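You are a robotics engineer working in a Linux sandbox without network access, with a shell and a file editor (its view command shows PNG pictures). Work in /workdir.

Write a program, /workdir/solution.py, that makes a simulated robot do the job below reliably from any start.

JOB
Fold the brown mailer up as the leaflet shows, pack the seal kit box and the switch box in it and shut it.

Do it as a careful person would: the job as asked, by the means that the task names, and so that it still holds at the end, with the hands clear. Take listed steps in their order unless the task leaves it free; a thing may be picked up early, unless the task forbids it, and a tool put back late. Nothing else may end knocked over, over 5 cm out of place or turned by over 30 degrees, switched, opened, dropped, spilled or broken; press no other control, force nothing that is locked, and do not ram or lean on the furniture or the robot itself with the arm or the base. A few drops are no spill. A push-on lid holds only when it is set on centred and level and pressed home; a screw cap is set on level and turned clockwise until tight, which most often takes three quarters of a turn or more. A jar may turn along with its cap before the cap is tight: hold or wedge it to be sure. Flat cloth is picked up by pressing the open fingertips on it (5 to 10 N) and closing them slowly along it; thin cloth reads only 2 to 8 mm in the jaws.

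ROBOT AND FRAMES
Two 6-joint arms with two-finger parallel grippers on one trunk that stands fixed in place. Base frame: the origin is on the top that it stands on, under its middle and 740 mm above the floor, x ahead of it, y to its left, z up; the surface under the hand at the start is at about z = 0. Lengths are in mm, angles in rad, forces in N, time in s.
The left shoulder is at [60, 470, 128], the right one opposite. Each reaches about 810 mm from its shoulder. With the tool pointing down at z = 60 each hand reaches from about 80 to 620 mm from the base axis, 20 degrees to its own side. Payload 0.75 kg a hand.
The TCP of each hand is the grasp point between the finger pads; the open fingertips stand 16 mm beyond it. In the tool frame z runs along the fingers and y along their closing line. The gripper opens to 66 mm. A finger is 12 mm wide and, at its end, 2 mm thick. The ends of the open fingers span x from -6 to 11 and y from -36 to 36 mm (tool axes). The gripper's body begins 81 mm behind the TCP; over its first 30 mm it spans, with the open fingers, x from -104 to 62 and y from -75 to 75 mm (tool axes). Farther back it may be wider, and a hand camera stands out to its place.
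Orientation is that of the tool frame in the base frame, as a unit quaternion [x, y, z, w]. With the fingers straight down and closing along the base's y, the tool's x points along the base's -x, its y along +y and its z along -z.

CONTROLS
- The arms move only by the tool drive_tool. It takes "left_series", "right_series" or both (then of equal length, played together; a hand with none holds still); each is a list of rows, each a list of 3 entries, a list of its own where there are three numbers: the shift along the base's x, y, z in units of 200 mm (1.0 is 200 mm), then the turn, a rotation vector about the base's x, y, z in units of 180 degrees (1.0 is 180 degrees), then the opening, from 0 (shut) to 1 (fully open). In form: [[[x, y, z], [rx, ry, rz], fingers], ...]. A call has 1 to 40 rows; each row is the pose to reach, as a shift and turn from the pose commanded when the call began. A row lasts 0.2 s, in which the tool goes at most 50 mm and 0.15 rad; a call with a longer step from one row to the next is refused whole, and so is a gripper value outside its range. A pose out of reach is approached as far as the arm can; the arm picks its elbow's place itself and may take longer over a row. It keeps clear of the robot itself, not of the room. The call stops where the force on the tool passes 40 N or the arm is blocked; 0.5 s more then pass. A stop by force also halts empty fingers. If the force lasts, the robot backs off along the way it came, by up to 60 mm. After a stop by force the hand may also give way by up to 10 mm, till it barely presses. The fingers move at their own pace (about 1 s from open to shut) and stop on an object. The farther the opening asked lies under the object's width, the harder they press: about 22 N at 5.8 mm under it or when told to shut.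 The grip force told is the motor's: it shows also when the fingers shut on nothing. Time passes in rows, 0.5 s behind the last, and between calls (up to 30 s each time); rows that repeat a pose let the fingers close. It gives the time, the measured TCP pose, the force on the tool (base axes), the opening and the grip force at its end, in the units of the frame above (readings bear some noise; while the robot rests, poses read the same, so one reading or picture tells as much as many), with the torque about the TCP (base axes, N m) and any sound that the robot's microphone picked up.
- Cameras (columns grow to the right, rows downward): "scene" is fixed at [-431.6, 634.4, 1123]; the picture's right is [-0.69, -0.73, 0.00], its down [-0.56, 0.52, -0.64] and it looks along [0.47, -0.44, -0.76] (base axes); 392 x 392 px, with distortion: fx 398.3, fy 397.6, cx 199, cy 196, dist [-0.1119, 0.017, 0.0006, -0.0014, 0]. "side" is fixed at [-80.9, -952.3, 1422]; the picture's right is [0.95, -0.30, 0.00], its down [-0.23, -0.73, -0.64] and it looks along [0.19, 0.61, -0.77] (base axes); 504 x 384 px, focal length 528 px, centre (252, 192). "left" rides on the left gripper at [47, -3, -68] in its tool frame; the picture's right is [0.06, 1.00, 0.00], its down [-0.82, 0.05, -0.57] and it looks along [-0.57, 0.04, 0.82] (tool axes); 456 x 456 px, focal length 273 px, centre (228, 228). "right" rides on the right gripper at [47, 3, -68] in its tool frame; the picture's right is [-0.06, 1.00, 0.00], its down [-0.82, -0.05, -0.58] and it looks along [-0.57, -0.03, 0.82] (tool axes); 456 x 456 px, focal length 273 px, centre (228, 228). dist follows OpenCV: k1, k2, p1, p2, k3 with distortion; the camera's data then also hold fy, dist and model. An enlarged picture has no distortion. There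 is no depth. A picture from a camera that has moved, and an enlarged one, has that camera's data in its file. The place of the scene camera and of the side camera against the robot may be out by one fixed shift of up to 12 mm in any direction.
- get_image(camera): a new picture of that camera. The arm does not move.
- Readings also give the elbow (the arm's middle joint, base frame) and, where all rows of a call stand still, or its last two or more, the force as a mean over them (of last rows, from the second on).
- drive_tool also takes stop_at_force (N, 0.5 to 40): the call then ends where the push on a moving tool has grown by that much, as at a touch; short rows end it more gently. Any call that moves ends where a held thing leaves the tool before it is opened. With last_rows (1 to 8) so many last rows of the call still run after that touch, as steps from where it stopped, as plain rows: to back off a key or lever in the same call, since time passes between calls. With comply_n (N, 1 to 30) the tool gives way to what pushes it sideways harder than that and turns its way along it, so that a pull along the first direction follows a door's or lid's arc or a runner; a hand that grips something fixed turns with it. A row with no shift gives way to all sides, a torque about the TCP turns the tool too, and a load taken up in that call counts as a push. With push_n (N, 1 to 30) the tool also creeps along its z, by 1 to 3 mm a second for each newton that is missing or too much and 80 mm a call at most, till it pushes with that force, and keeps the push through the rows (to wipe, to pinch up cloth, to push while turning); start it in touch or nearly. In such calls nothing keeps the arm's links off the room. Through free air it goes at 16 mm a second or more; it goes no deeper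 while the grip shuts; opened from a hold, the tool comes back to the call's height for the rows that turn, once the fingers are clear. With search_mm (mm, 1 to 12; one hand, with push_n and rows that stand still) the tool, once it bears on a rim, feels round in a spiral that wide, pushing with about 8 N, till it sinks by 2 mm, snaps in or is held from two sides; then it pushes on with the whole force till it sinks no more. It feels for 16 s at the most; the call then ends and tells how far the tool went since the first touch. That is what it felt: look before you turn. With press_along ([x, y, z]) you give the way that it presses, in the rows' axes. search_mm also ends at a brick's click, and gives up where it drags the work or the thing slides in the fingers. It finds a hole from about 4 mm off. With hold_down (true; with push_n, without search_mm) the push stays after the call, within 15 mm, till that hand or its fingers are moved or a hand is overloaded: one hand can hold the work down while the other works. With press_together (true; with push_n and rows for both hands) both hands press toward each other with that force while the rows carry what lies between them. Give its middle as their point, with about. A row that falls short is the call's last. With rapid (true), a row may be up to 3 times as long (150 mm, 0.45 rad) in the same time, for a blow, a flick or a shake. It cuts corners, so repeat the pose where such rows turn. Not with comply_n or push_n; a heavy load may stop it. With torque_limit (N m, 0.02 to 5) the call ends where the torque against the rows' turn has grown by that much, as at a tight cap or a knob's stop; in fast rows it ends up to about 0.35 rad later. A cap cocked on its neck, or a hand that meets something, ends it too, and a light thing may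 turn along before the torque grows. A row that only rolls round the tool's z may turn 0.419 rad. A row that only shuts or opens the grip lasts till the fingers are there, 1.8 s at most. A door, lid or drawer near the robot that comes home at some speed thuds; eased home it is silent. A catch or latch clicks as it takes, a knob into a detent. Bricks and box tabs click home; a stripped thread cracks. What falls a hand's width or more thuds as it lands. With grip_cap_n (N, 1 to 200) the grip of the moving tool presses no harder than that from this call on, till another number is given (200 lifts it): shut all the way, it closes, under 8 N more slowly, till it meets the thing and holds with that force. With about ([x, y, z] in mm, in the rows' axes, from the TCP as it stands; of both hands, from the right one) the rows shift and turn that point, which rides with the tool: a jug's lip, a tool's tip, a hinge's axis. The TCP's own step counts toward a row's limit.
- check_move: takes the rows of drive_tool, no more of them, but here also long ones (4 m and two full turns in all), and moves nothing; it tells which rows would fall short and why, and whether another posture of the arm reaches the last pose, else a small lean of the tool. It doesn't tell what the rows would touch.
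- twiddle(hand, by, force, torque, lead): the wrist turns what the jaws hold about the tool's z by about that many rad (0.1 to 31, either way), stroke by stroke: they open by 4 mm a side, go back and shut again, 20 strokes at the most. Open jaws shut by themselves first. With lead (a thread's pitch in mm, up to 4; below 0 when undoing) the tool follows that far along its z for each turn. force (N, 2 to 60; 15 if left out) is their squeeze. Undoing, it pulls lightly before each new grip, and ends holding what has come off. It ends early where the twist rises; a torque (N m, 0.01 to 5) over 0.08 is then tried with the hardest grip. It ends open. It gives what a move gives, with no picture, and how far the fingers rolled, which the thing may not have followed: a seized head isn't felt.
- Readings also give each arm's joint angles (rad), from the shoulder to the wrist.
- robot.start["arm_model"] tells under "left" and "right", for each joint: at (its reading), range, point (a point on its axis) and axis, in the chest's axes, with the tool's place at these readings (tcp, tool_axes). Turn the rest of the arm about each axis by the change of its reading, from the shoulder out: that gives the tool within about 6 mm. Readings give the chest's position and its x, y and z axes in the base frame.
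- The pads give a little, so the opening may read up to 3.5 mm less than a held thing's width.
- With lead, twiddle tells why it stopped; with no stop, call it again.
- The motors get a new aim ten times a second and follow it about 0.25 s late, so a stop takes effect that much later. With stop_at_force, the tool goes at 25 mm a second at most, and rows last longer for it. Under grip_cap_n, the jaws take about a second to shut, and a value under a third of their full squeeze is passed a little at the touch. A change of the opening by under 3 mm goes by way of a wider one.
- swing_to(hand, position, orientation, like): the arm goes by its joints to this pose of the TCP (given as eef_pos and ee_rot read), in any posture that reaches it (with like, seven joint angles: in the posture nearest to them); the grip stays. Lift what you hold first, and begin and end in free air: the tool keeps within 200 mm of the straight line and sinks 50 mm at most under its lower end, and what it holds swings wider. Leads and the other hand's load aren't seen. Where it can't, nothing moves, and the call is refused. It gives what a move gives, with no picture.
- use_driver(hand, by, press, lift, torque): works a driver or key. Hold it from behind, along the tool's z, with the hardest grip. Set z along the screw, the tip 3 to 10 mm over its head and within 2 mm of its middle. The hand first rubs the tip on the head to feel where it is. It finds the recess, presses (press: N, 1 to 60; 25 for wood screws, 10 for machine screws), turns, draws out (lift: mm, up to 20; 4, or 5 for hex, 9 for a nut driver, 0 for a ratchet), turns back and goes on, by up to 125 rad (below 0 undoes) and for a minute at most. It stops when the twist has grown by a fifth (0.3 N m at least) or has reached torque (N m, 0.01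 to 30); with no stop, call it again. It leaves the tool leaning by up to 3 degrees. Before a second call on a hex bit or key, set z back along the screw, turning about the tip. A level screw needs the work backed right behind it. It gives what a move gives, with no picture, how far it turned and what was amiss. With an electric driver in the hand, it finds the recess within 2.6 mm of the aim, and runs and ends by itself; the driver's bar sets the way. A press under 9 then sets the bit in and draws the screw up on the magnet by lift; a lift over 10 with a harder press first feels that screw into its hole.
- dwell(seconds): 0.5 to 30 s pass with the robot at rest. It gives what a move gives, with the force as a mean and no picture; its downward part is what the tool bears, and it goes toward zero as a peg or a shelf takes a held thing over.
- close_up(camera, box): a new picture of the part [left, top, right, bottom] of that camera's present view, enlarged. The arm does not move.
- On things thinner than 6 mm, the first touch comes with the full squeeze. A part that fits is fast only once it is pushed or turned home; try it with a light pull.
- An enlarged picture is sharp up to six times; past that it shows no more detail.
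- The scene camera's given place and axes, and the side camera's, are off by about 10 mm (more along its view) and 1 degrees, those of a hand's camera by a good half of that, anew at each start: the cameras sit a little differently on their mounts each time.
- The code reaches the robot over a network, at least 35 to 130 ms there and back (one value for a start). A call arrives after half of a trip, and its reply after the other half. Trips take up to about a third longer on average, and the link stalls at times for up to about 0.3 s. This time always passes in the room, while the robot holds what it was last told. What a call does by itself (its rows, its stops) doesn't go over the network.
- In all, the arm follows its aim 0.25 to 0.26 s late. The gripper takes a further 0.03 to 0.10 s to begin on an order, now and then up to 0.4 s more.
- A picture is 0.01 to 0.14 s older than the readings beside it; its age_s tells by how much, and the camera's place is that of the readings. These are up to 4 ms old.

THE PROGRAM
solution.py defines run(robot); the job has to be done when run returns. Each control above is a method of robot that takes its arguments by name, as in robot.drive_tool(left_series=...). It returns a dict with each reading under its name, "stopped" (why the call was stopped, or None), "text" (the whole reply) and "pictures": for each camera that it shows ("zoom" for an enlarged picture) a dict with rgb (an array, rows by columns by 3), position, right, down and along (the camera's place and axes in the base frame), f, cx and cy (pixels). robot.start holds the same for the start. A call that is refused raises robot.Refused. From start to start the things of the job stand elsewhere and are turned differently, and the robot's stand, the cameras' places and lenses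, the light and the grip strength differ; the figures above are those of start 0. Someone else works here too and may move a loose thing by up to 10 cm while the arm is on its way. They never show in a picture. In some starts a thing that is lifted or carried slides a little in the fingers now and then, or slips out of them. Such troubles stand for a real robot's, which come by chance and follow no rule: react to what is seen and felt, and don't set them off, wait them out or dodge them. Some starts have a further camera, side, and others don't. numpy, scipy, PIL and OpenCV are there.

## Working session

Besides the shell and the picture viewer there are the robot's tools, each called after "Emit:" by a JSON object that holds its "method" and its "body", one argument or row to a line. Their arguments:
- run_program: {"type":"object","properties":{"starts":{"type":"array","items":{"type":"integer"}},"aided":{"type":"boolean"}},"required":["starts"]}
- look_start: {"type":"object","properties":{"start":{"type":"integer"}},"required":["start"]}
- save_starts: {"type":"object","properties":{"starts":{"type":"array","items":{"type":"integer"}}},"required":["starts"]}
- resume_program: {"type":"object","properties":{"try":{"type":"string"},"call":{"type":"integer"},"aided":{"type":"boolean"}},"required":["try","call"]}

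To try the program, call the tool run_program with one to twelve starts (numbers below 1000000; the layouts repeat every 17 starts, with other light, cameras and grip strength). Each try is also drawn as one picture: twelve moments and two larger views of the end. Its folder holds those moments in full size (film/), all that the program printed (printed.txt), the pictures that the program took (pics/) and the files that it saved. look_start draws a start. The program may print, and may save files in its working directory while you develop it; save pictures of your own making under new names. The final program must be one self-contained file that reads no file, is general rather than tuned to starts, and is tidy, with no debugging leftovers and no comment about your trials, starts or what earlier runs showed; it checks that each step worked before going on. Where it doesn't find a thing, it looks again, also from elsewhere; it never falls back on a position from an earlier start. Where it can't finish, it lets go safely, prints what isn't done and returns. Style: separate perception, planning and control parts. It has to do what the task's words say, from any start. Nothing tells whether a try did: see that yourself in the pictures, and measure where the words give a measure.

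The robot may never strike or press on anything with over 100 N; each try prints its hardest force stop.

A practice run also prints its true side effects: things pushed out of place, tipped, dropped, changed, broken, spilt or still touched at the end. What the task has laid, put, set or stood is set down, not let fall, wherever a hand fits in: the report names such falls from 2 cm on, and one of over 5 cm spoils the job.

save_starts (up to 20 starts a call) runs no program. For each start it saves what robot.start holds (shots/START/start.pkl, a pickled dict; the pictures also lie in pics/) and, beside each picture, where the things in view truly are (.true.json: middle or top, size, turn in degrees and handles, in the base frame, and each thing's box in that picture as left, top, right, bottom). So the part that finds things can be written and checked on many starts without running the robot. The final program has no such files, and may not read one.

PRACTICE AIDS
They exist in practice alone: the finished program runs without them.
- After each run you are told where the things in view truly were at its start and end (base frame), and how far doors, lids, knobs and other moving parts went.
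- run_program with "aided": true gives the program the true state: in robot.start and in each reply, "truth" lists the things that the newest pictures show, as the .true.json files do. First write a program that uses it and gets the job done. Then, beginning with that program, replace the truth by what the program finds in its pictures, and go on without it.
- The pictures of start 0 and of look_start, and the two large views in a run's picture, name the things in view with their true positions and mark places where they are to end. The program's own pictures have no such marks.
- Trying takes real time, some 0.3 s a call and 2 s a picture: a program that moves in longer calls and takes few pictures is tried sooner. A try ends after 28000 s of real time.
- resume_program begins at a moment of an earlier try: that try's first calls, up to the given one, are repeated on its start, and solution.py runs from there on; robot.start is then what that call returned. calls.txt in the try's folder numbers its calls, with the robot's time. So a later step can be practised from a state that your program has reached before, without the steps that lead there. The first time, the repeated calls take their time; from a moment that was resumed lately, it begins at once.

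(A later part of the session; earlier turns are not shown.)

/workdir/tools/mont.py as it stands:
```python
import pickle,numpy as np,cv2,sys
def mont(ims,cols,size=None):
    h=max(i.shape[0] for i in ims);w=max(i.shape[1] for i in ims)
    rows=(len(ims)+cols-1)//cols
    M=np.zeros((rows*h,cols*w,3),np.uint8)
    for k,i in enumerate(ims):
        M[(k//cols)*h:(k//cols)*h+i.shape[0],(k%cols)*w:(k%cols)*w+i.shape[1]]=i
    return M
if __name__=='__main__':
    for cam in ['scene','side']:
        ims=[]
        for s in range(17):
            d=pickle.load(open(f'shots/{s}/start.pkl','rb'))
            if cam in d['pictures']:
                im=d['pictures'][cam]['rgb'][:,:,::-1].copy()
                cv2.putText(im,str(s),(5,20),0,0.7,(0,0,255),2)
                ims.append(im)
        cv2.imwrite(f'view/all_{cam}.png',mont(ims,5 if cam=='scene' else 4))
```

View /workdir/view/all_scene.png

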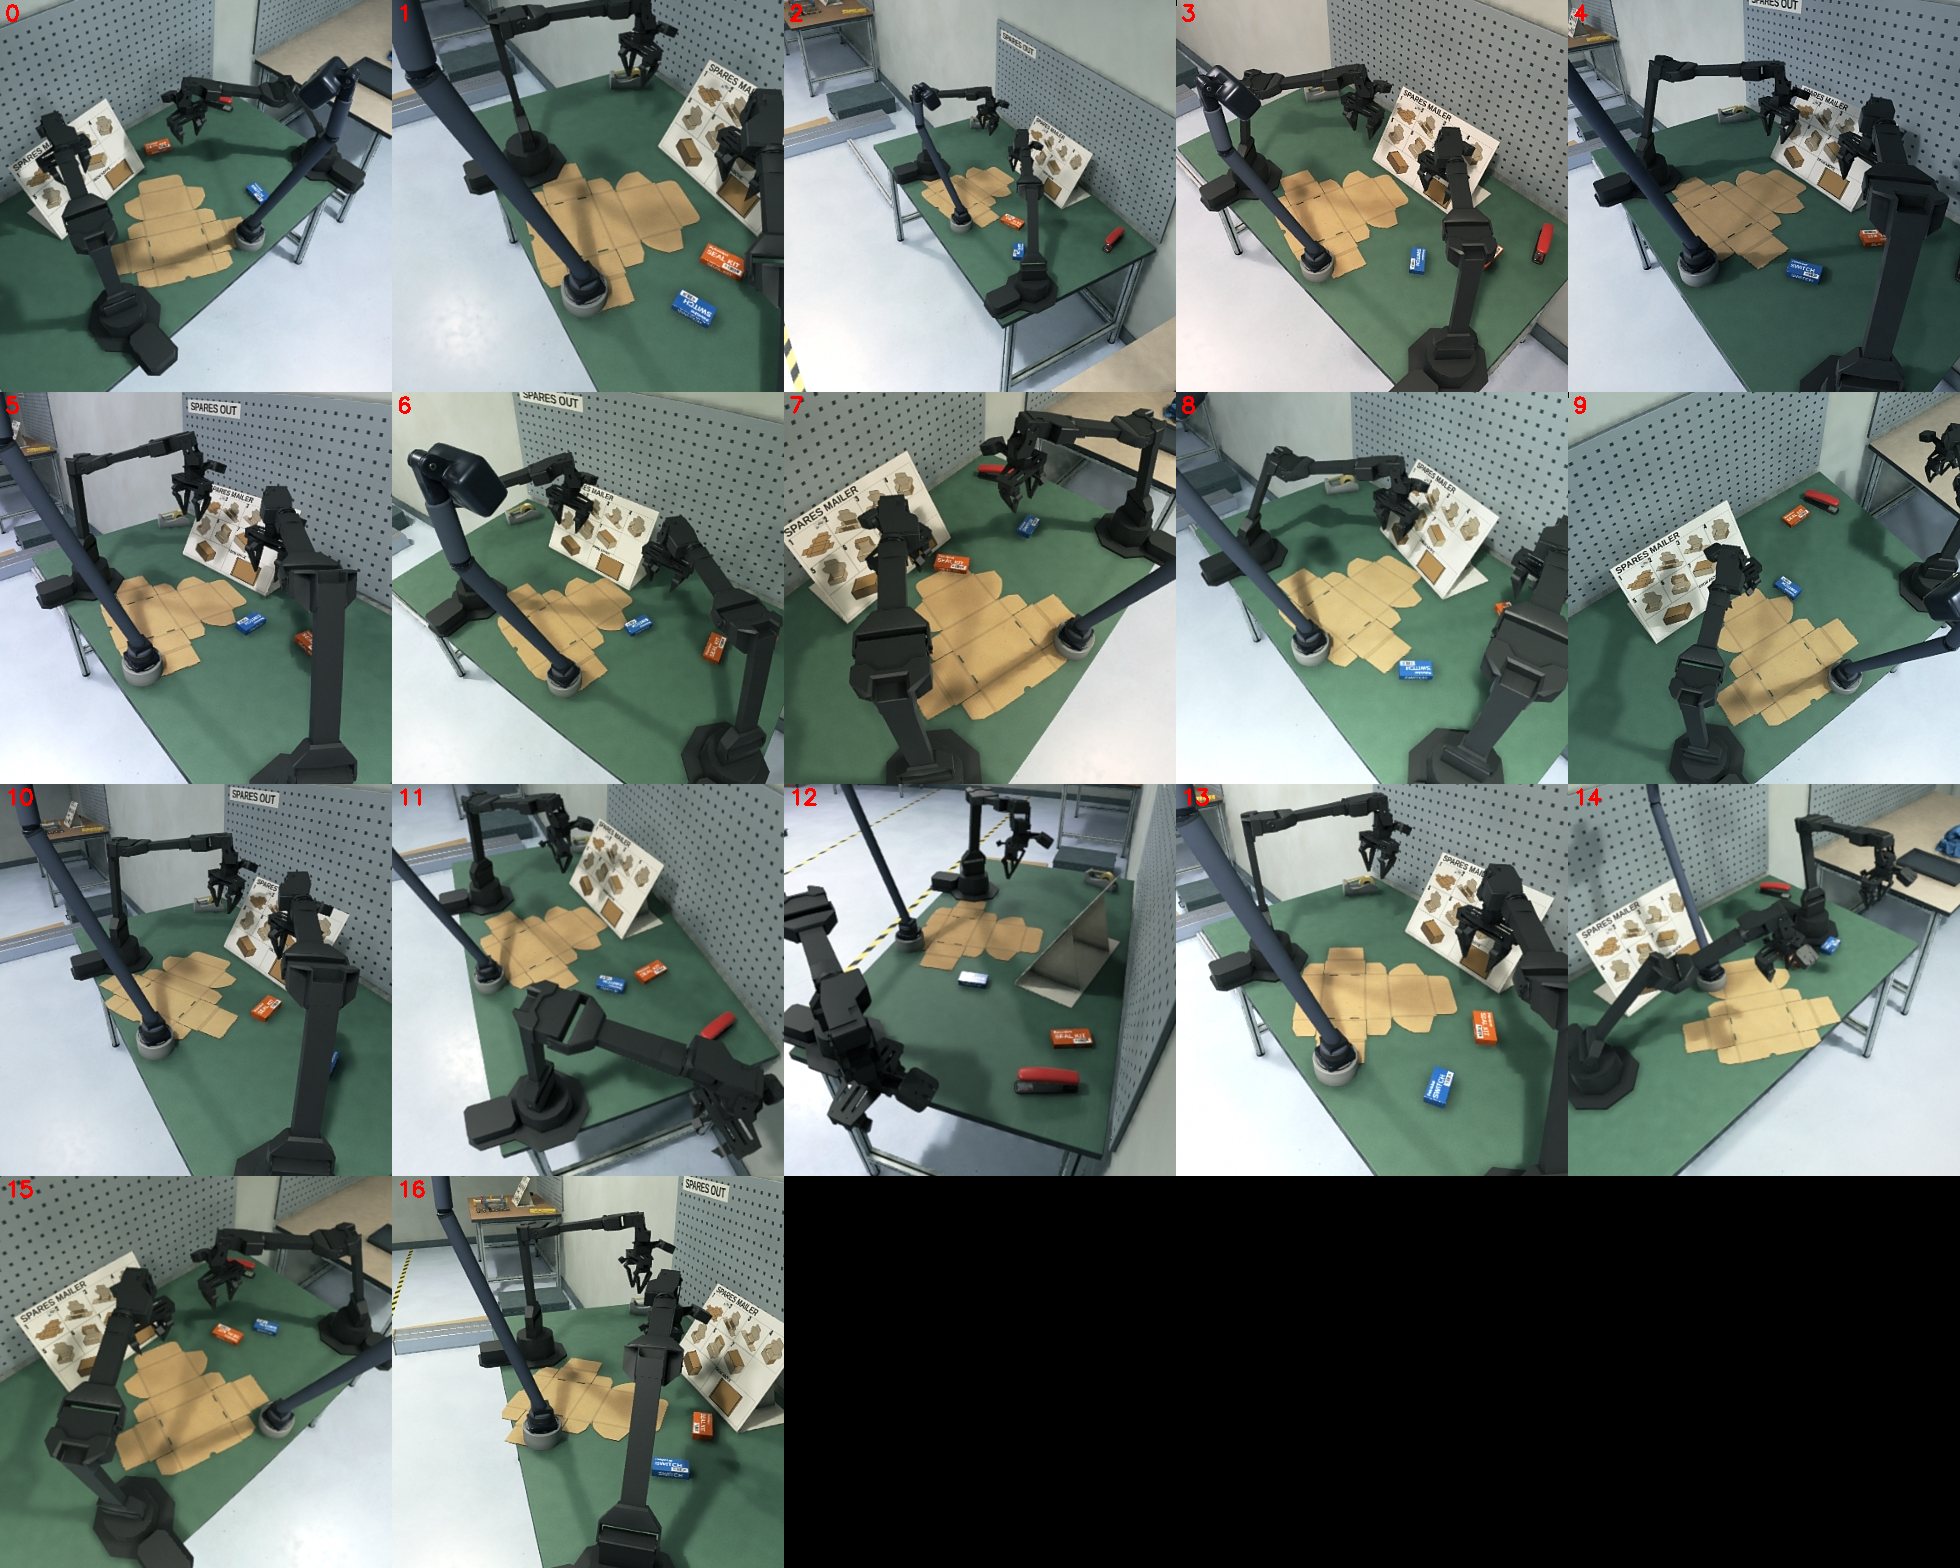

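View /workdir/view/all_side.png

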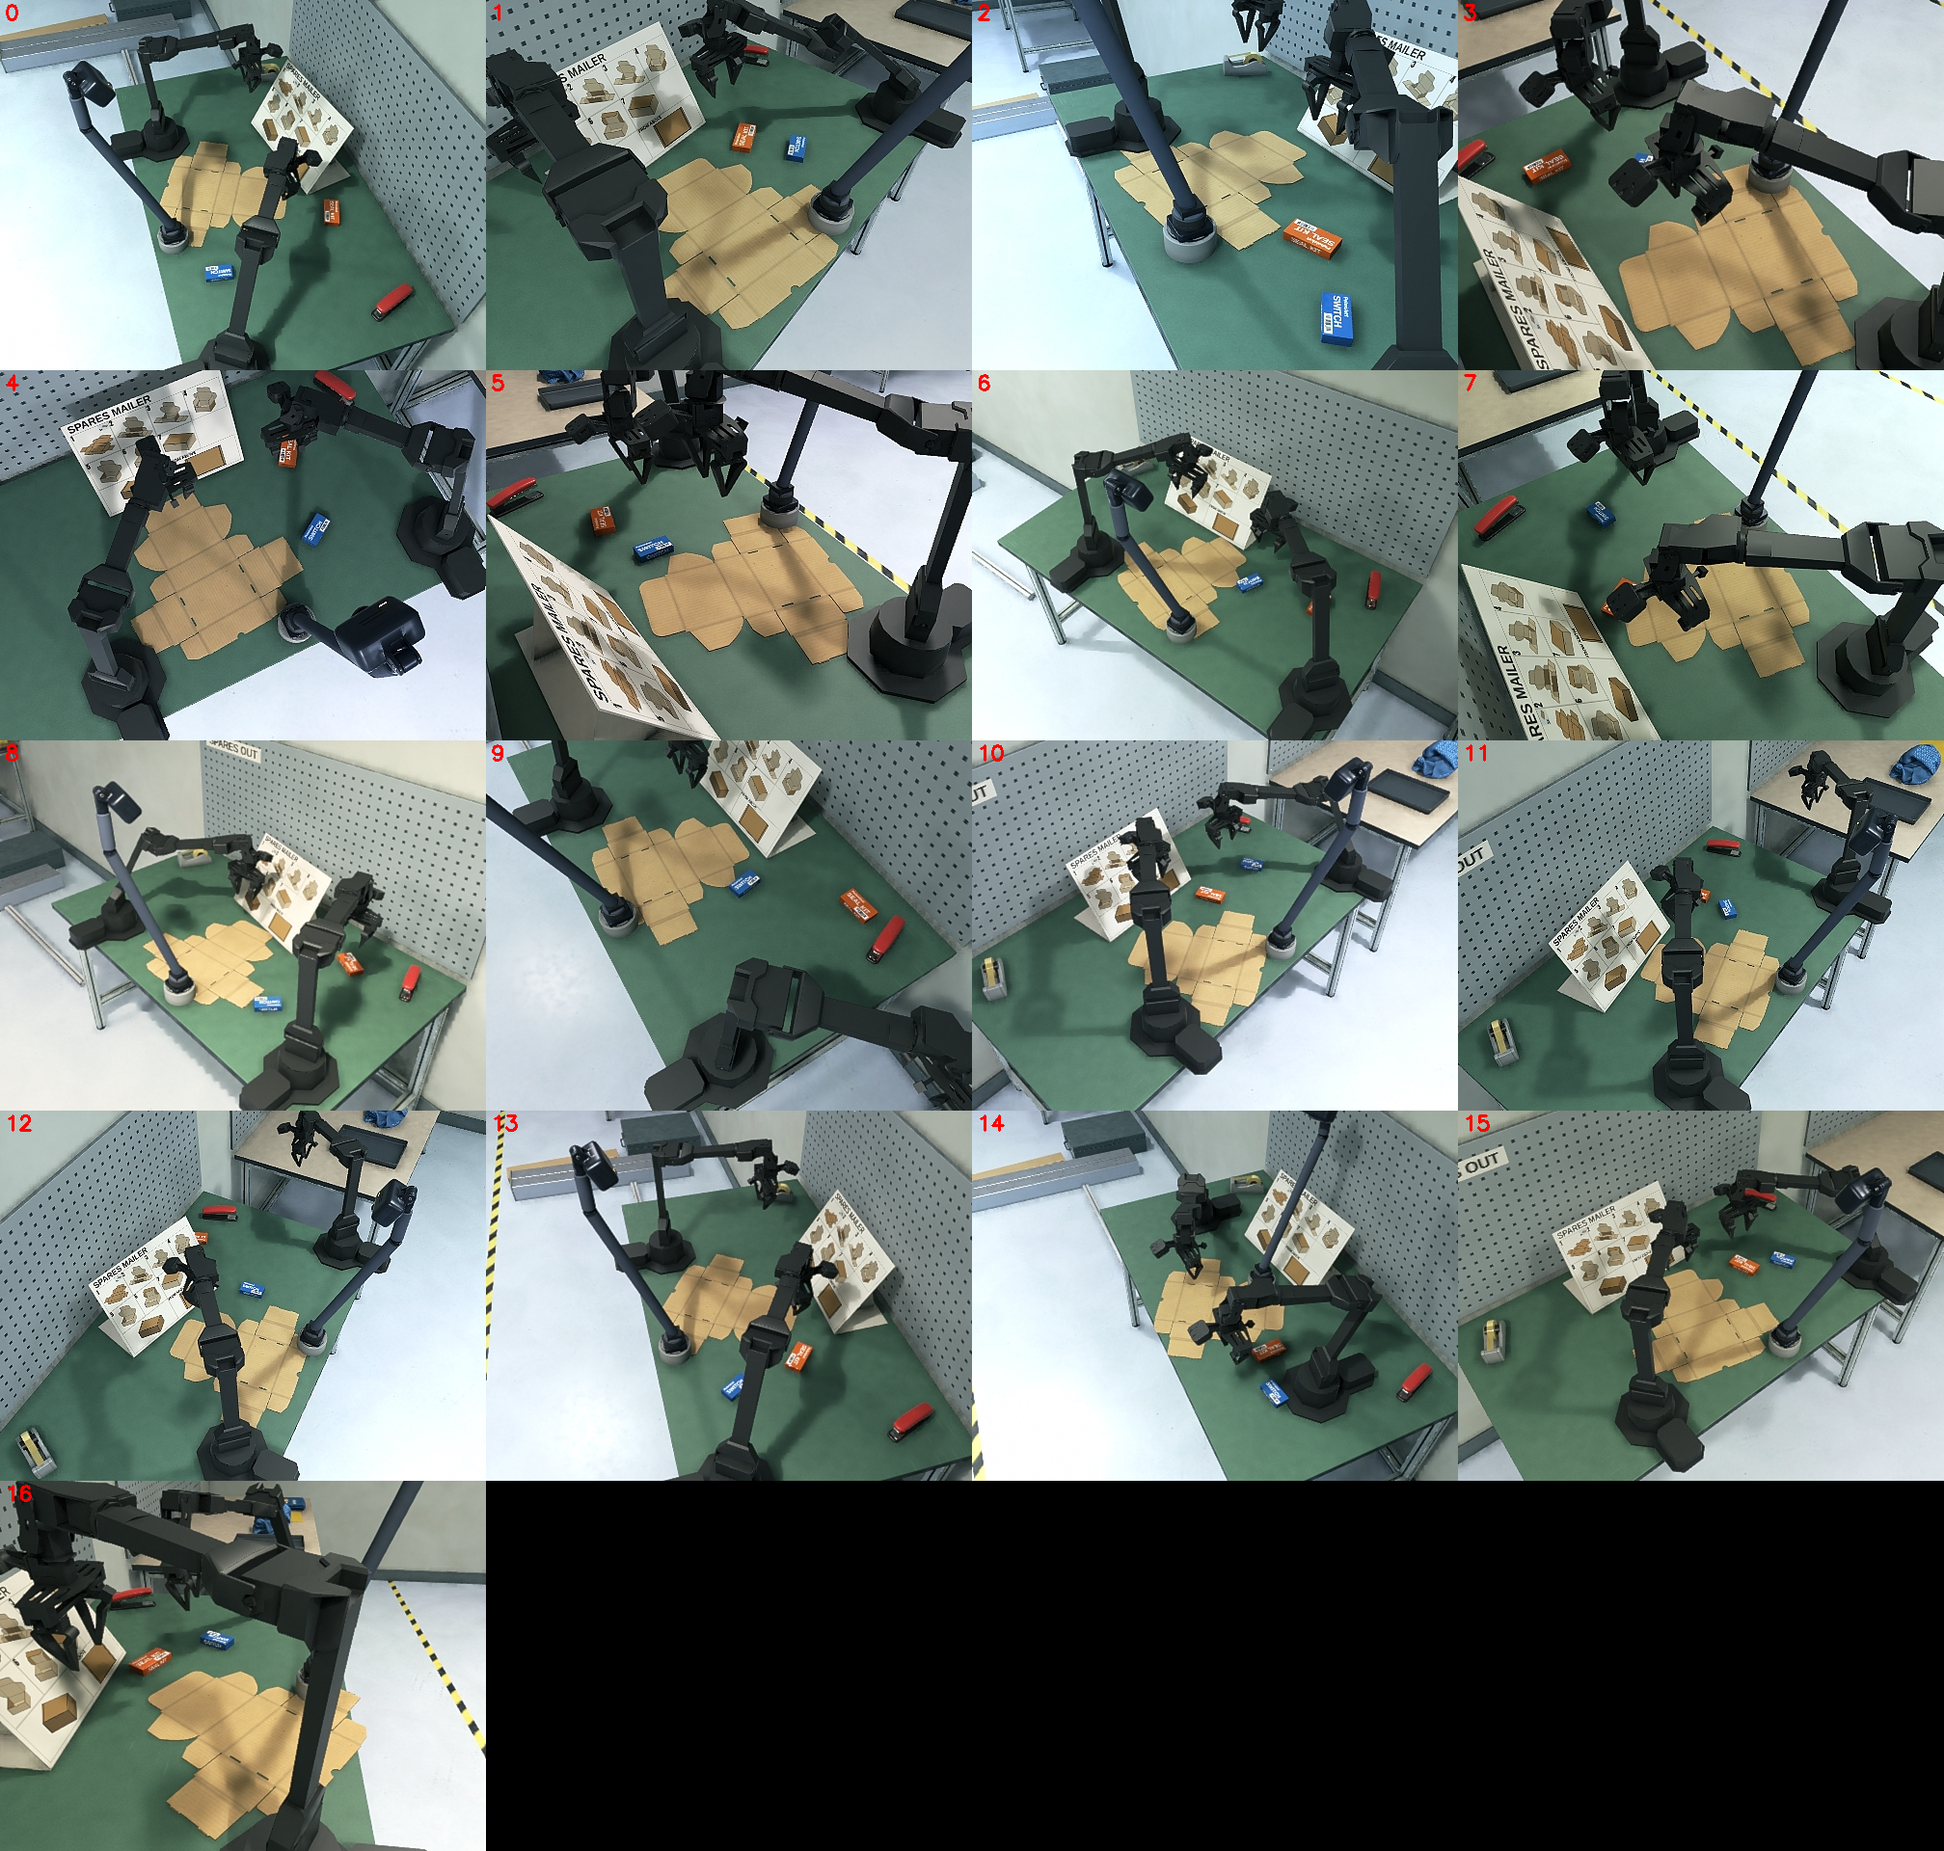

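```bash
cd /workdir; python3 -c "import mujoco; print(mujoco.__version__)"; python3 -c "
import importlib.metadata as m
print(sorted(d.metadata['Name'] for d in m.distributions()))"
```

```text
3.10.0
['PyOpenGL', 'absl-py', 'etils', 'fsspec', 'glfw', 'importlib_resources', 'mujoco', 'numpy', 'opencv-python-headless', 'pillow', 'scipy', 'typing_extensions', 'zipp']
```

```bash
cd /workdir; cat > solution.py <<'E'
import numpy as np, cv2, json
def proj(p,P):
    d=np.array(P)-p['position']
    z=d@p['along']; return p['cx']+p['f']*(d@p['right'])/z, p['cy']+p['f']*(d@p['down'])/z
def run(robot):
    s=robot.start
    print(s['truth'])
    th={t['name']:t for t in (s['truth'] if isinstance(s['truth'],list) else s['truth']['things'])}
    r=robot.swing_to(hand='left',position=[250,600,300],orientation=[0,1,0,0])
    print(r['text'])
    r=robot.swing_to(hand='right',position=[250,-600,300],orientation=[0,1,0,0])
    print(r['text'])
    for cam in ['scene','side']:
        p=robot.get_image(camera=cam)['pictures'][cam]
        c=np.array(th['mailer leaflet']['centre'])
        u,v=proj(p,c)
        print(cam,u,v)
        H,W=p['rgb'].shape[:2]
        for (a,b,h) in [(0,0,90),(-35,-25,40),(35,-25,40),(-35,30,40),(35,30,40)]:
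            box=[max(0,u+a-h),max(0,v+b-h),min(W,u+a+h),min(H,v+b+h)]
            r=robot.close_up(camera=cam,box=[int(x) for x in box])
            print(r['text'], r['pictures']['zoom']['rgb'].shape)
        u,v=proj(p,th['brown mailer back wall']['centre'])
        h=110
        box=[max(0,u-h),max(0,v-h),min(W,u+h),min(H,v+h)]
        r=robot.close_up(camera=cam,box=[int(x) for x in box])
E
```

```text
(no output)
```

Emit:
{"method": "run_program", "body": {
  "starts": [4],
  "aided": true
}}

```text
start 4: the program ran to its end; ended at 7 s after 16 calls; force stops 0; side effects: none; picture: runs/002_start4/film.png
truly, at the start (base frame, mm): brown mailer middle [162.0, 155.0, 2.0], turned -86.0 degrees; seal kit box middle [463.0, -213.0, 10.0], turned 146.0 degrees; brown mailer inside top [166.0, 155.0, 3.0], turned -86.0 degrees; switch box middle [209.0, -170.0, 11.0], turned -57.0 degrees; brown mailer lid middle [351.0, 169.0, 2.0], turned to -0.0 degrees (shut 90.0, open 0.0); brown mailer tuck flap middle [441.0, 176.0, 2.0], turned to -0.0 degrees (shut 90.0, open 0.0); brown mailer right lid wing middle [360.0, 57.0, 2.0], turned to 0.0 degrees (shut 90.0, open 0.0); mailer leaflet middle [592.0, 127.0, 133.0], turned -91.0 degrees; brown mailer left lid wing middle [343.0, 281.0, 2.0], turned to 0.0 degrees (shut 90.0, open 0.0); brown mailer back wall middle [257.0, 162.0, 2.0], turned to -0.0 degrees (shut 90.0, open 0.0); brown mailer right back ear middle [265.0, 40.0, 2.0], turned to 0.0 degrees (shut 90.0, open 0.0); brown mailer left back ear middle [247.0, 284.0, 2.0], turned to 0.0 degrees (shut 90.0, open 0.0); brown mailer right inner wall middle [177.0, -51.0, 2.0], turned to 0.0 degrees (shut 90.0, open 0.0);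 brown mailer right wall top middle [175.0, -15.0, 2.0], turned to 0.0 degrees (shut 90.0, open 0.0); brown mailer right outer wall middle [172.0, 23.0, 2.0], turned to 0.0 degrees (shut 90.0, open 0.0); brown mailer left outer wall middle [152.0, 287.0, 2.0], turned to 0.0 degrees (shut 90.0, open 0.0)
truly, at the end (base frame, mm): brown mailer middle [162.0, 155.0, 2.0], turned -86.0 degrees; seal kit box middle [463.0, -213.0, 10.0], turned 146.0 degrees; brown mailer inside top [166.0, 155.0, 3.0], turned -86.0 degrees; switch box middle [209.0, -170.0, 11.0], turned -57.0 degrees; brown mailer left inner wall middle [146.0, 361.0, 2.0], turned to 0.0 degrees (shut 90.0, open 0.0); brown mailer left wall top middle [149.0, 324.0, 2.0], turned to 0.0 degrees (shut 90.0, open 0.0); brown mailer left back ear middle [247.0, 284.0, 2.0], turned to 0.0 degrees (shut 90.0, open 0.0); brown mailer left outer wall middle [152.0, 287.0, 2.0], turned to 0.0 degrees (shut 90.0, open 0.0); brown mailer left lid wing middle [343.0, 281.0, 2.0], turned to 0.0 degrees (shut 90.0, open 0.0); tape dispenser middle [580.0, 725.0, 36.0], turned -25.0 degrees; stapler arm middle [581.0, -425.0, 41.0], turned to -0.0 degrees (shut 0.0, open 9.0)
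truly, parts that move: brown mailer lid turns from 90 (shut) to 0 (open) degrees: -0 at the start, -0 to -0 on the way, -0 at the end; brown mailer tuck flap turns from 90 (shut) to 0 (open) degrees: -0 at the start, -0 to -0 on the way, -0 at the end; brown mailer right lid wing turns from 90 (shut) to 0 (open) degrees: 0 at the start, 0 to 0 on the way, 0 at the end; brown mailer left lid wing turns from 90 (shut) to 0 (open) degrees: 0 at the start, 0 to 0 on the way, 0 at the end; brown mailer back wall turns from 90 (shut) to 0 (open) degrees: -0 at the start, -0 to -0 on the way, -0 at the end; brown mailer right back ear turns from 90 (shut) to 0 (open) degrees: 0 at the start, 0 to 0 on the way, 0 at the end; brown mailer left back ear turns from 90 (shut) to 0 (open) degrees: 0 at the start, 0 to 0 on the way, 0 at the end; brown mailer right inner wall turns from 90 (shut) to 0 (open) degrees: 0 at the start, 0 to 0 on the way, 0 at the end
 2.0], 'now': 0.0, 'shut_open': [90.0, 0.0]}, {'name': 'brown mailer right outer wall', 'centre': [172.0, 23.0, 2.0], 'moves': 'turns', 'axis': [-1.0, -0.08, 0.0], 'pivot': [169.0, 57.0, 2.0], 'now': 0.0, 'shut_open': [90.0, 0.0]}, {'name': 'brown mailer left outer wall', 'centre': [152.0, 287.0, 2.0], 'moves': 'turns', 'axis': [1.0, 0.08, 0.0], 'pivot': [154.0, 253.0, 2.0], 'now': 0.0, 'shut_open': [90.0, 0.0]}]
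time: 2.4
left_eef_pos: [254.6, 602.2, 295.4]
left_ee_rot: [0.001, 1.0, -0.004, -0.005]
left_wrist_force: [3.6, 2.3, 2.2]
left_ft_torque: [0.08, -0.08, 0.01]
left_finger_gap: 65.7
left_grip_force: 0.0
left_joint angles: [-0.597, -0.375, 0.0, 1.724, 0.0, 1.808, -0.6]
left_elbow: [13.3, 440.9, 431.2]
right_eef_pos: [388.2, -156.3, 205.5]
right_ee_rot: [0.0, 1.0, -0.003, -0.004]
right_wrist_force: [1.9, 2.5, 0.4]
right_ft_torque: [-0.11, 0.08, -0.01]
right_finger_gap: 66.0
right_grip_force: 0.1
right_joint angles: [0.763, 0.342, 0.0, 1.182, 0.002, 1.628, 0.761]
right_elbow: [173.7, -362.6, 390.3]
chest position: [-0.1, 0.1, 127.9]
chest axes: [[1.0, 0.0, 0.0], [0.0, 1.0, 0.0], [0.0, 0.0, 1.0]]
time: 4.7
left_eef_pos: [253.8, 602.0, 295.0]
left_ee_rot: [0.001, 1.0, -0.004, -0.006]
left_wrist_force: [3.3, 1.0, 2.1]
left_ft_torque: [0.11, -0.08, 0.02]
left_finger_gap: 65.7
left_grip_force: 0.1
left_joint angles: [-0.599, -0.377, 0.0, 1.726, 0.0, 1.808, -0.6]
left_elbow: [13.3, 442.0, 427.1]
right_eef_pos: [254.5, -601.9, 295.8]
right_ee_rot: [0.0, 1.0, 0.006, -0.005]
right_wrist_force: [2.9, -2.1, 2.7]
right_ft_torque: [-0.04, -0.11, 0.03]
right_finger_gap: 66.0
right_grip_force: 0.1
right_joint angles: [-0.599, -0.375, 0.0, 1.723, 0.003, 1.81, -0.6]
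right_elbow: [15.5, -439.1, 426.6]
chest position: [-0.1, 0.1, 127.9]
chest axes: [[1.0, 0.0, 0.0], [0.0, 1.0, 0.0], [0.0, 0.0, 1.0]]
scene 265.9419408332503 142.3584574258806
2.07 times; it has an f, cx and cy of its own (392, 392, 3)
4.74 times; it has an f, cx and cy of its own (392, 392, 3)
4.59 times; it has an f, cx and cy of its own (392, 392, 3)
4.85 times; it has an f, cx and cy of its own (392, 392, 3)
4.68 times; it has an f, cx and cy of its own (392, 392, 3)
side 160.07069773549244 73.51017756807262
2.36 times; it has an f, cx and cy of its own (384, 504, 3)
4.80 times; it has an f, cx and cy of its own (384, 504, 3)
4.80 times; it has an f, cx and cy of its own (384, 504, 3)
4.80 times; it has an f, cx and cy of its own (384, 504, 3)
4.80 times; it has an f, cx and cy of its own (384, 504, 3)
```

```bash
cd /workdir; ls -R runs/002_start4; cat runs/002_start4/calls.txt; python3 - <<'E'
import sys; sys.path.insert(0,'tools')
from mont import mont
import cv2,glob
fs=sorted(glob.glob('runs/002_start4/pics/*zoom.png'))
print(fs)
ims=[cv2.imread(f) for f in fs]
cv2.imwrite('view/a.png',mont(ims[6:],3))
E
```

```text
runs/002_start4:
calls.txt
film
film.png
pics
printed.txt
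solution.py

runs/002_start4/film:
00_0s.png
01_0s.png
02_0s.png
03_5s.png
04_5s.png
05_5s.png
06_5s.png
07_5s.png
08_5s.png
09_7s.png
10_7s.png
11_7s.png

runs/002_start4/pics:
000_left.json
000_left.png
000_right.json
000_right.png
000_scene.json
000_scene.png
000_side.json
000_side.png
003_scene.json
003_scene.png
004_zoom.json
004_zoom.png
005_zoom.json
005_zoom.png
006_zoom.json
006_zoom.png
007_zoom.json
007_zoom.png
008_zoom.json
008_zoom.png
009_zoom.json
009_zoom.png
010_side.json
010_side.png
011_zoom.json
011_zoom.png
012_zoom.json
012_zoom.png
013_zoom.json
013_zoom.png
014_zoom.json
014_zoom.png
015_zoom.json
015_zoom.png
016_zoom.json
016_zoom.png
1 2.4 s swing_to
2 4.7 s swing_to
3 4.9 s get_image
4 5.0 s close_up
5 5.2 s close_up
6 5.3 s close_up
7 5.5 s close_up
8 5.6 s close_up
9 5.8 s close_up
10 5.9 s get_image
11 6.2 s close_up
12 6.3 s close_up
13 6.4 s close_up
14 6.6 s close_up
15 6.7 s close_up
16 6.9 s close_up
['runs/002_start4/pics/004_zoom.png', 'runs/002_start4/pics/005_zoom.png', 'runs/002_start4/pics/006_zoom.png', 'runs/002_start4/pics/007_zoom.png', 'runs/002_start4/pics/008_zoom.png', 'runs/002_start4/pics/009_zoom.png', 'runs/002_start4/pics/011_zoom.png', 'runs/002_start4/pics/012_zoom.png', 'runs/002_start4/pics/013_zoom.png', 'runs/002_start4/pics/014_zoom.png', 'runs/002_start4/pics/015_zoom.png', 'runs/002_start4/pics/016_zoom.png']
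```

View /workdir/view/a.png

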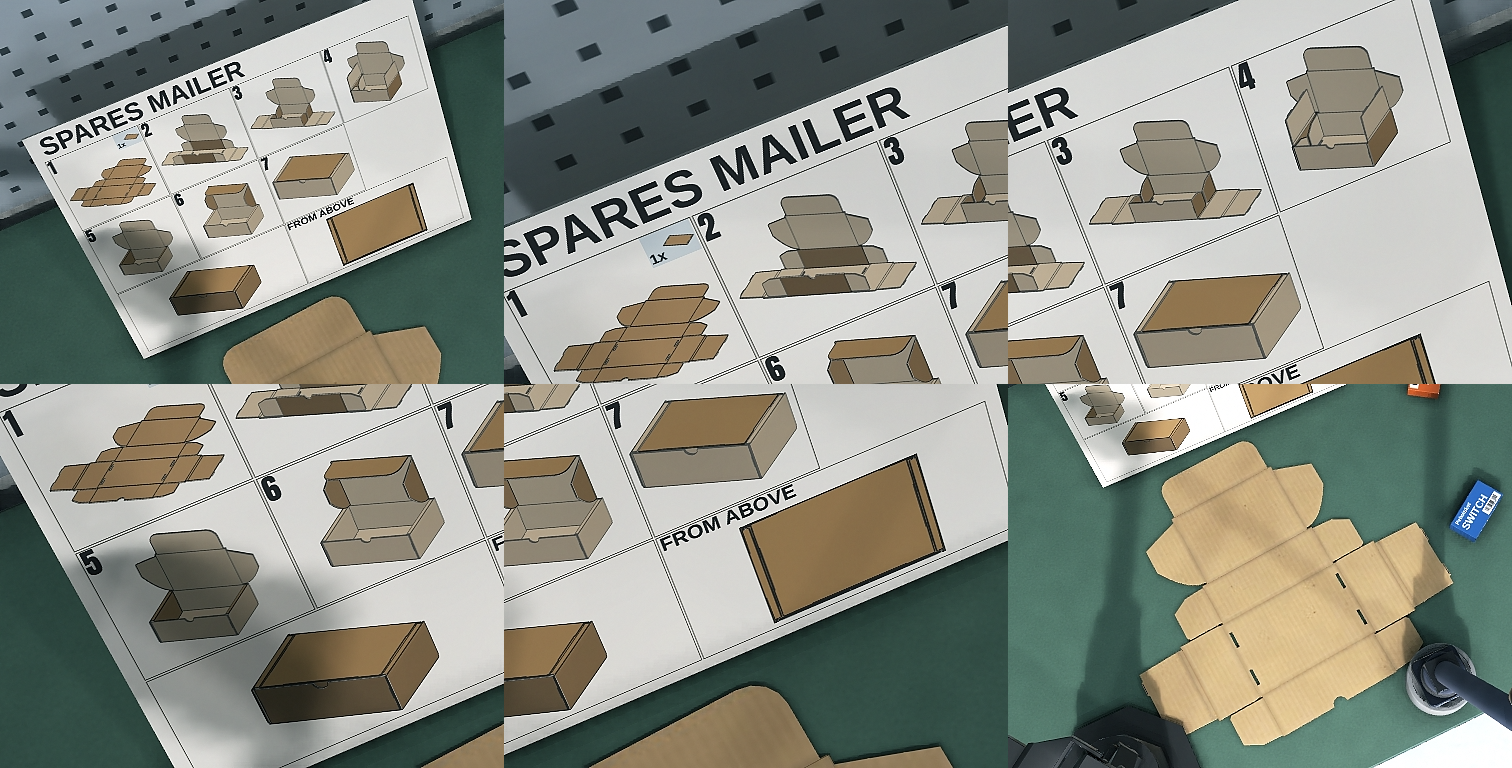

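View /workdir/runs/002_start4/film.png

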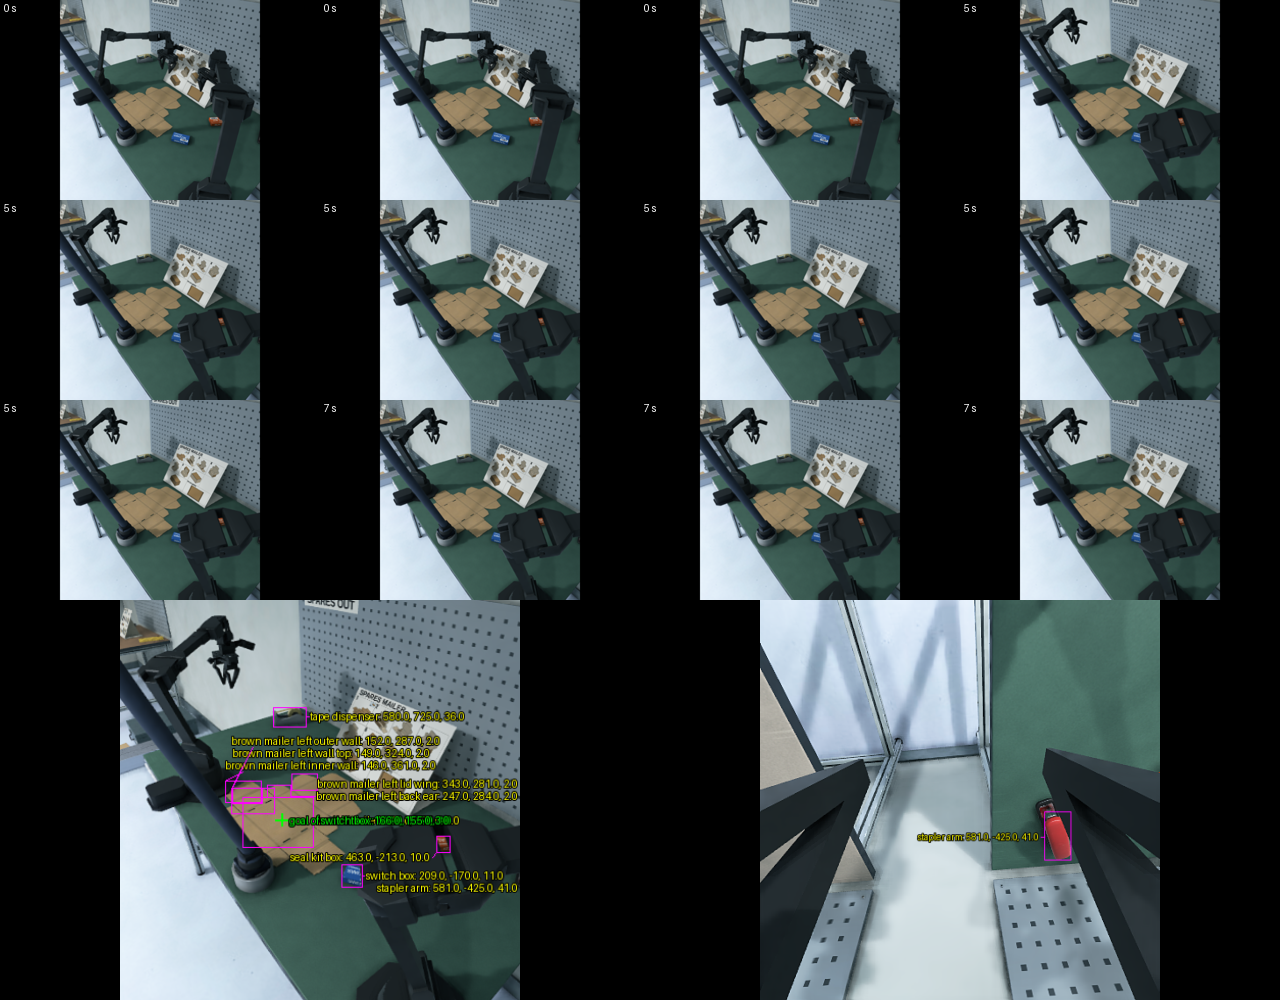

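```bash
cd /workdir; mkdir -p dev; cat > dev/base.py <<'E'
import numpy as np, cv2, json, pickle, time
from scipy.spatial.transform import Rotation as Rot
np.set_printoptions(precision=1,suppress=True,linewidth=160)
def unit(v):
    v=np.asarray(v,float); return v/np.linalg.norm(v)
def frame(z,y):
    z=unit(z); y=np.asarray(y,float); y=unit(y-z*(y@z)); return np.column_stack([np.cross(y,z),y,z])
def rv(R): return Rot.from_matrix(R).as_rotvec()
def rm(v): return Rot.from_rotvec(v).as_matrix()
def proj(p,P):
    d=np.array(P,float)-p['position']
    z=d@p['along']; return np.stack([p['cx']+p['f']*(d@p['right'])/z, p['cy']+p['f']*(d@p['down'])/z],-1)
def things(r):
    t=r.get('truth') or []
    if isinstance(t,dict): t=t['things']
    return {x['name'].replace('brown mailer ',''):x for x in t}
class Bot:
    def __init__(s,robot):
        s.r=robot; s.last=robot.start; s.cmd={}; s.g={}; s.log=[]
        for h in ('left','right'):
            s.cmd[h]=s.pose(h); s.g[h]=1.0
    def pose(s,h):
        return np.array(s.last[h+'_eef_pos']),Rot.from_quat(s.last[h+'_ee_rot']).as_matrix()
    def q(s,h): return np.array(s.last[h+'_joint angles'])
    def swing(s,h,p,R):
        s.last=s.r.swing_to(hand=h,position=[float(x) for x in p],orientation=Rot.from_matrix(R).as_quat().tolist())
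        s.cmd[h]=(np.array(p,float),R); return s.last
    def drive(s,paths,step=30,astep=0.12,hold=0,**kw):
        # paths: hand -> list of (p,R,g)
        n=max(len(v) for v in paths.values())
        cur={h:(s.cmd[h][0],s.cmd[h][1],s.g[h]) for h in paths}
        rows={h:[] for h in paths}
        for i in range(n):
            tg={}
            for h,v in paths.items():
                w=v[min(i,len(v)-1)]
                tg[h]=(cur[h][0] if w[0] is None else np.array(w[0],float),cur[h][1] if w[1] is None else w[1],cur[h][2] if len(w)<3 or w[2] is None else w[2])
            k=max(1,*[int(np.ceil(max(np.linalg.norm(tg[h][0]-cur[h][0])/step,np.linalg.norm(rv(tg[h][1]@cur[h][1].T))/astep)-1e-6)) for h in paths])
            for h in paths:
                d=rv(tg[h][1]@cur[h][1].T)
                for j in range(1,k+1):
                    rows[h].append((cur[h][0]+(tg[h][0]-cur[h][0])*j/k,rm(d*j/k)@cur[h][1],tg[h][2]))
            cur=tg
        for h in paths: rows[h]+= [rows[h][-1]]*hold
        N=len(next(iter(rows.values())))
        for a in range(0,N,40):
            args={}
            for h in paths:
                p0,R0=s.cmd[h]
                args[h+'_series']=[[((p-p0)/200).tolist(),(rv(R@R0.T)/np.pi).tolist(),float(g)] for p,R,g in rows[h][a:a+40]]
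            s.last=s.r.drive_tool(**args,**kw)
            for h in paths:
                p,R,g=rows[h][a:a+40][-1]; s.cmd[h]=(p,R); s.g[h]=g
            if s.last['stopped']:
                print('STOPPED',s.last['stopped'])
                for h in paths: s.cmd[h]=s.pose(h)
                break
        return s.last
    def go(s,h,p=None,R=None,g=None,**kw): return s.drive({h:[(p,R,g)]},**kw)
    def pic(s,cam,box=None):
        r=s.r.get_image(camera=cam) if box is None else s.r.close_up(camera=cam,box=[int(round(x)) for x in box])
        s.lastpic=r
        return r['pictures']['zoom' if box is not None else cam]
E
cat > tools/mk.sh <<'E'
#!/bin/bash
cd /workdir; cat "$@" > solution.py
E
chmod +x tools/mk.sh
cat > dev/e1.py <<'E'
def run(robot):
    B=Bot(robot)
    t0=time.time()
    r=B.go('left',B.cmd['left'][0]+[0,0,50]); print(r['text'],list(r),list(r['pictures']),time.time()-t0); print(B.cmd['left'][0])
    r=B.go('right',B.cmd['right'][0]+[0,0,50],hold=3); print(r['text'],time.time()-t0); print(B.cmd['right'][0])
    # hands face one another
    B.swing('left',[250,110,260],frame([0,-1,0],[1,0,0]))
    print(B.last['text'])
    # right camera looks horizontally at the left hand
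    a=np.radians(35)
    Rr=frame([0,np.cos(a),-np.sin(a)*-1],[-1,0,0])
    print(Rr)
    for k,(zl,yl) in enumerate([([0,0,-1],[1,0,0]),([0,0,-1],[0,1,0]),([0,0,-1],[-1,0,0])]):
        B.swing('left',[250,110,220],frame(zl,yl))
        if k==0: B.swing('right',[250,-170,260],frame([0,np.cos(a),-np.sin(a)],[1,0,0]));print(B.last['text'])
        p=B.pic('right'); print({k:v for k,v in p.items() if k!='rgb'},time.time()-t0)
        u,v=proj(p,B.pose('left')[0]+[0,0,40])
        B.pic('right',[max(u-100,0),max(v-100,0),u+100,v+100]); print(B.lastpic.keys(),time.time()-t0)
E
tools/mk.sh dev/base.py dev/e1.py
```

```text
(no output)
```

Emit:
{"method": "run_program", "body": {
  "starts": [4],
  "aided": true
}}

```text
start 4: the program crashed; ended at 13 s after 7 calls; force stops 0; side effects: none; picture: runs/003_start4/film.png
truly, at the start (base frame, mm): brown mailer middle [162.0, 155.0, 2.0], turned -86.0 degrees; seal kit box middle [463.0, -213.0, 10.0], turned 146.0 degrees; brown mailer inside top [166.0, 155.0, 3.0], turned -86.0 degrees; switch box middle [209.0, -170.0, 11.0], turned -57.0 degrees; brown mailer lid middle [351.0, 169.0, 2.0], turned to -0.0 degrees (shut 90.0, open 0.0); brown mailer tuck flap middle [441.0, 176.0, 2.0], turned to -0.0 degrees (shut 90.0, open 0.0); brown mailer right lid wing middle [360.0, 57.0, 2.0], turned to 0.0 degrees (shut 90.0, open 0.0); mailer leaflet middle [592.0, 127.0, 133.0], turned -91.0 degrees; brown mailer left lid wing middle [343.0, 281.0, 2.0], turned to 0.0 degrees (shut 90.0, open 0.0); brown mailer back wall middle [257.0, 162.0, 2.0], turned to -0.0 degrees (shut 90.0, open 0.0); brown mailer right back ear middle [265.0, 40.0, 2.0], turned to 0.0 degrees (shut 90.0, open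 0.0); brown mailer left back ear middle [247.0, 284.0, 2.0], turned to 0.0 degrees (shut 90.0, open 0.0); brown mailer right inner wall middle [177.0, -51.0, 2.0], turned to 0.0 degrees (shut 90.0, open 0.0); brown mailer right wall top middle [175.0, -15.0, 2.0], turned to 0.0 degrees (shut 90.0, open 0.0); brown mailer right outer wall middle [172.0, 23.0, 2.0], turned to 0.0 degrees (shut 90.0, open 0.0); brown mailer left outer wall middle [152.0, 287.0, 2.0], turned to 0.0 degrees (shut 90.0, open 0.0)
truly, at the end (base frame, mm): brown mailer middle [162.0, 155.0, 2.0], turned -86.0 degrees; seal kit box middle [463.0, -213.0, 10.0], turned 146.0 degrees; brown mailer inside top [166.0, 155.0, 3.0], turned -86.0 degrees; switch box middle [209.0, -170.0, 11.0], turned -57.0 degrees; brown mailer back wall middle [257.0, 162.0, 2.0], turned to -0.0 degrees (shut 90.0, open 0.0); brown mailer right back ear middle [265.0, 40.0, 2.0], turned to 0.0 degrees (shut 90.0, open 0.0); brown mailer lid middle [351.0, 169.0, 2.0], turned to -0.0 degrees (shut 90.0, open 0.0); brown mailer right outer wall middle [172.0, 23.0, 2.0], turned to 0.0 degrees (shut 90.0, open 0.0); brown mailer right lid wing middle [360.0, 57.0, 2.0], turned to 0.0 degrees (shut 90.0, open 0.0); brown mailer right wall top middle [175.0, -15.0, 2.0], turned to 0.0 degrees (shut 90.0, open 0.0); brown mailer left back ear middle [247.0, 284.0, 2.0], turned to 0.0 degrees (shut 90.0, open 0.0); brown mailer right inner wall middle [177.0, -51.0, 2.0], turned to 0.0 degrees (shut 90.0, open 0.0); brown mailer front wall middle [67.0, 148.0, 2.0], turned to 0.0 degrees (shut 90.0, open 0.0); brown mailer left lid wing middle [343.0, 281.0, 2.0], turned to 0.0 degrees (shut 90.0, open 0.0); brown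 mailer right front ear middle [77.0, 25.0, 2.0], turned to -0.0 degrees (shut 90.0, open 0.0); brown mailer left outer wall middle [152.0, 287.0, 2.0], turned to 0.0 degrees (shut 90.0, open 0.0)
truly, parts that move: brown mailer lid turns from 90 (shut) to 0 (open) degrees: -0 at the start, -0 to -0 on the way, -0 at the end; brown mailer tuck flap turns from 90 (shut) to 0 (open) degrees: -0 at the start, -0 to -0 on the way, -0 at the end; brown mailer right lid wing turns from 90 (shut) to 0 (open) degrees: 0 at the start, 0 to 0 on the way, 0 at the end; brown mailer left lid wing turns from 90 (shut) to 0 (open) degrees: 0 at the start, 0 to 0 on the way, 0 at the end; brown mailer back wall turns from 90 (shut) to 0 (open) degrees: -0 at the start, -0 to -0 on the way, -0 at the end; brown mailer right back ear turns from 90 (shut) to 0 (open) degrees: 0 at the start, 0 to 0 on the way, 0 at the end; brown mailer left back ear turns from 90 (shut) to 0 (open) degrees: 0 at the start, 0 to 0 on the way, 0 at the end; brown mailer right inner wall turns from 90 (shut) to 0 (open) degrees: 0 at the start, 0 to 0 on the way, 0 at the end
que: [0.03, 0.04, 0.11]
left_finger_gap: 65.7
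left_grip_force: 0.1
left_joint angles: [0.703, -0.154, 0.0, 2.372, -1.112, -1.009, 0.815]
left_elbow: [70.0, 461.1, 432.6]
right_eef_pos: [387.7, -157.0, 259.5]
right_ee_rot: [-0.001, 1.0, 0.0, 0.0]
right_wrist_force: [-4.8, -3.7, -2.6]
right_ft_torque: [0.03, -0.04, -0.02]
right_finger_gap: 66.0
right_grip_force: 0.1
right_joint angles: [0.763, 0.361, 0.0, 0.969, 0.002, 1.813, 0.761]
right_elbow: [178.3, -359.9, 387.4]
chest position: [-0.1, 0.1, 127.9]
chest axes: [[1.0, 0.0, 0.0], [0.0, 1.0, 0.0], [0.0, 0.0, 1.0]]
[[ 0.  -1.   0. ]
 [ 0.6  0.   0.8]
 [-0.8  0.   0.6]]
time: 12.6
left_eef_pos: [250.7, 111.6, 214.6]
left_ee_rot: [0.705, 0.71, 0.005, -0.005]
left_wrist_force: [-1.7, 3.6, -1.3]
left_ft_torque: [-0.1, -0.09, 0.02]
left_finger_gap: 65.7
left_grip_force: 0.0
left_joint angles: [1.086, 0.166, 0.0, 1.403, -0.007, 1.585, -0.48]
left_elbow: [110.8, 373.8, 414.1]
right_eef_pos: [251.5, -168.1, 252.2]
right_ee_rot: [0.63, 0.632, 0.314, -0.326]
right_wrist_force: [2.6, 2.2, 1.6]
right_ft_torque: [-0.07, 0.04, 0.09]
right_finger_gap: 66.0
right_grip_force: 0.1
right_joint angles: [0.625, -0.374, 0.0, 2.142, 0.937, 0.969, 1.796]
right_elbow: [16.1, -500.5, 428.7]
chest position: [-0.1, 0.1, 127.9]
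chest axes: [[1.0, 0.0, 0.0], [0.0, 1.0, 0.0], [0.0, 0.0, 1.0]]
{'position': array([ 255.6, -195.8,  330. ]), 'right': array([ 1. , -0. , -0.1]), 'down': array([-0. , -0.9, -0.3]), 'along': array([-0.1,  0.3, -0.9]), 'f': 272.8, 'cx': 228.0, 'cy': 228.0, 'age_s': 0.089} 13.48306393623352
Traceback (most recent call last):
  File "solution.py", line 81, in run
    B.pic('right',[max(u-100,0),max(v-100,0),u+100,v+100]); print(B.lastpic.keys(),time.time()-t0)
    ~~~~~^^^^^^^^^^^^^^^^^^^^^^^^^^^^^^^^^^^^^^^^^^^^^^^^^
  File "solution.py", line 61, in pic
    r=s.r.get_image(camera=cam) if box is None else s.r.close_up(camera=cam,box=[int(round(x)) for x in box])
                                                    ~~~~~~~~~~~~^^^^^^^^^^^^^^^^^^^^^^^^^^^^^^^^^^^^^^^^^^^^^
Refused: -100 is not a number from 0 to 456
```

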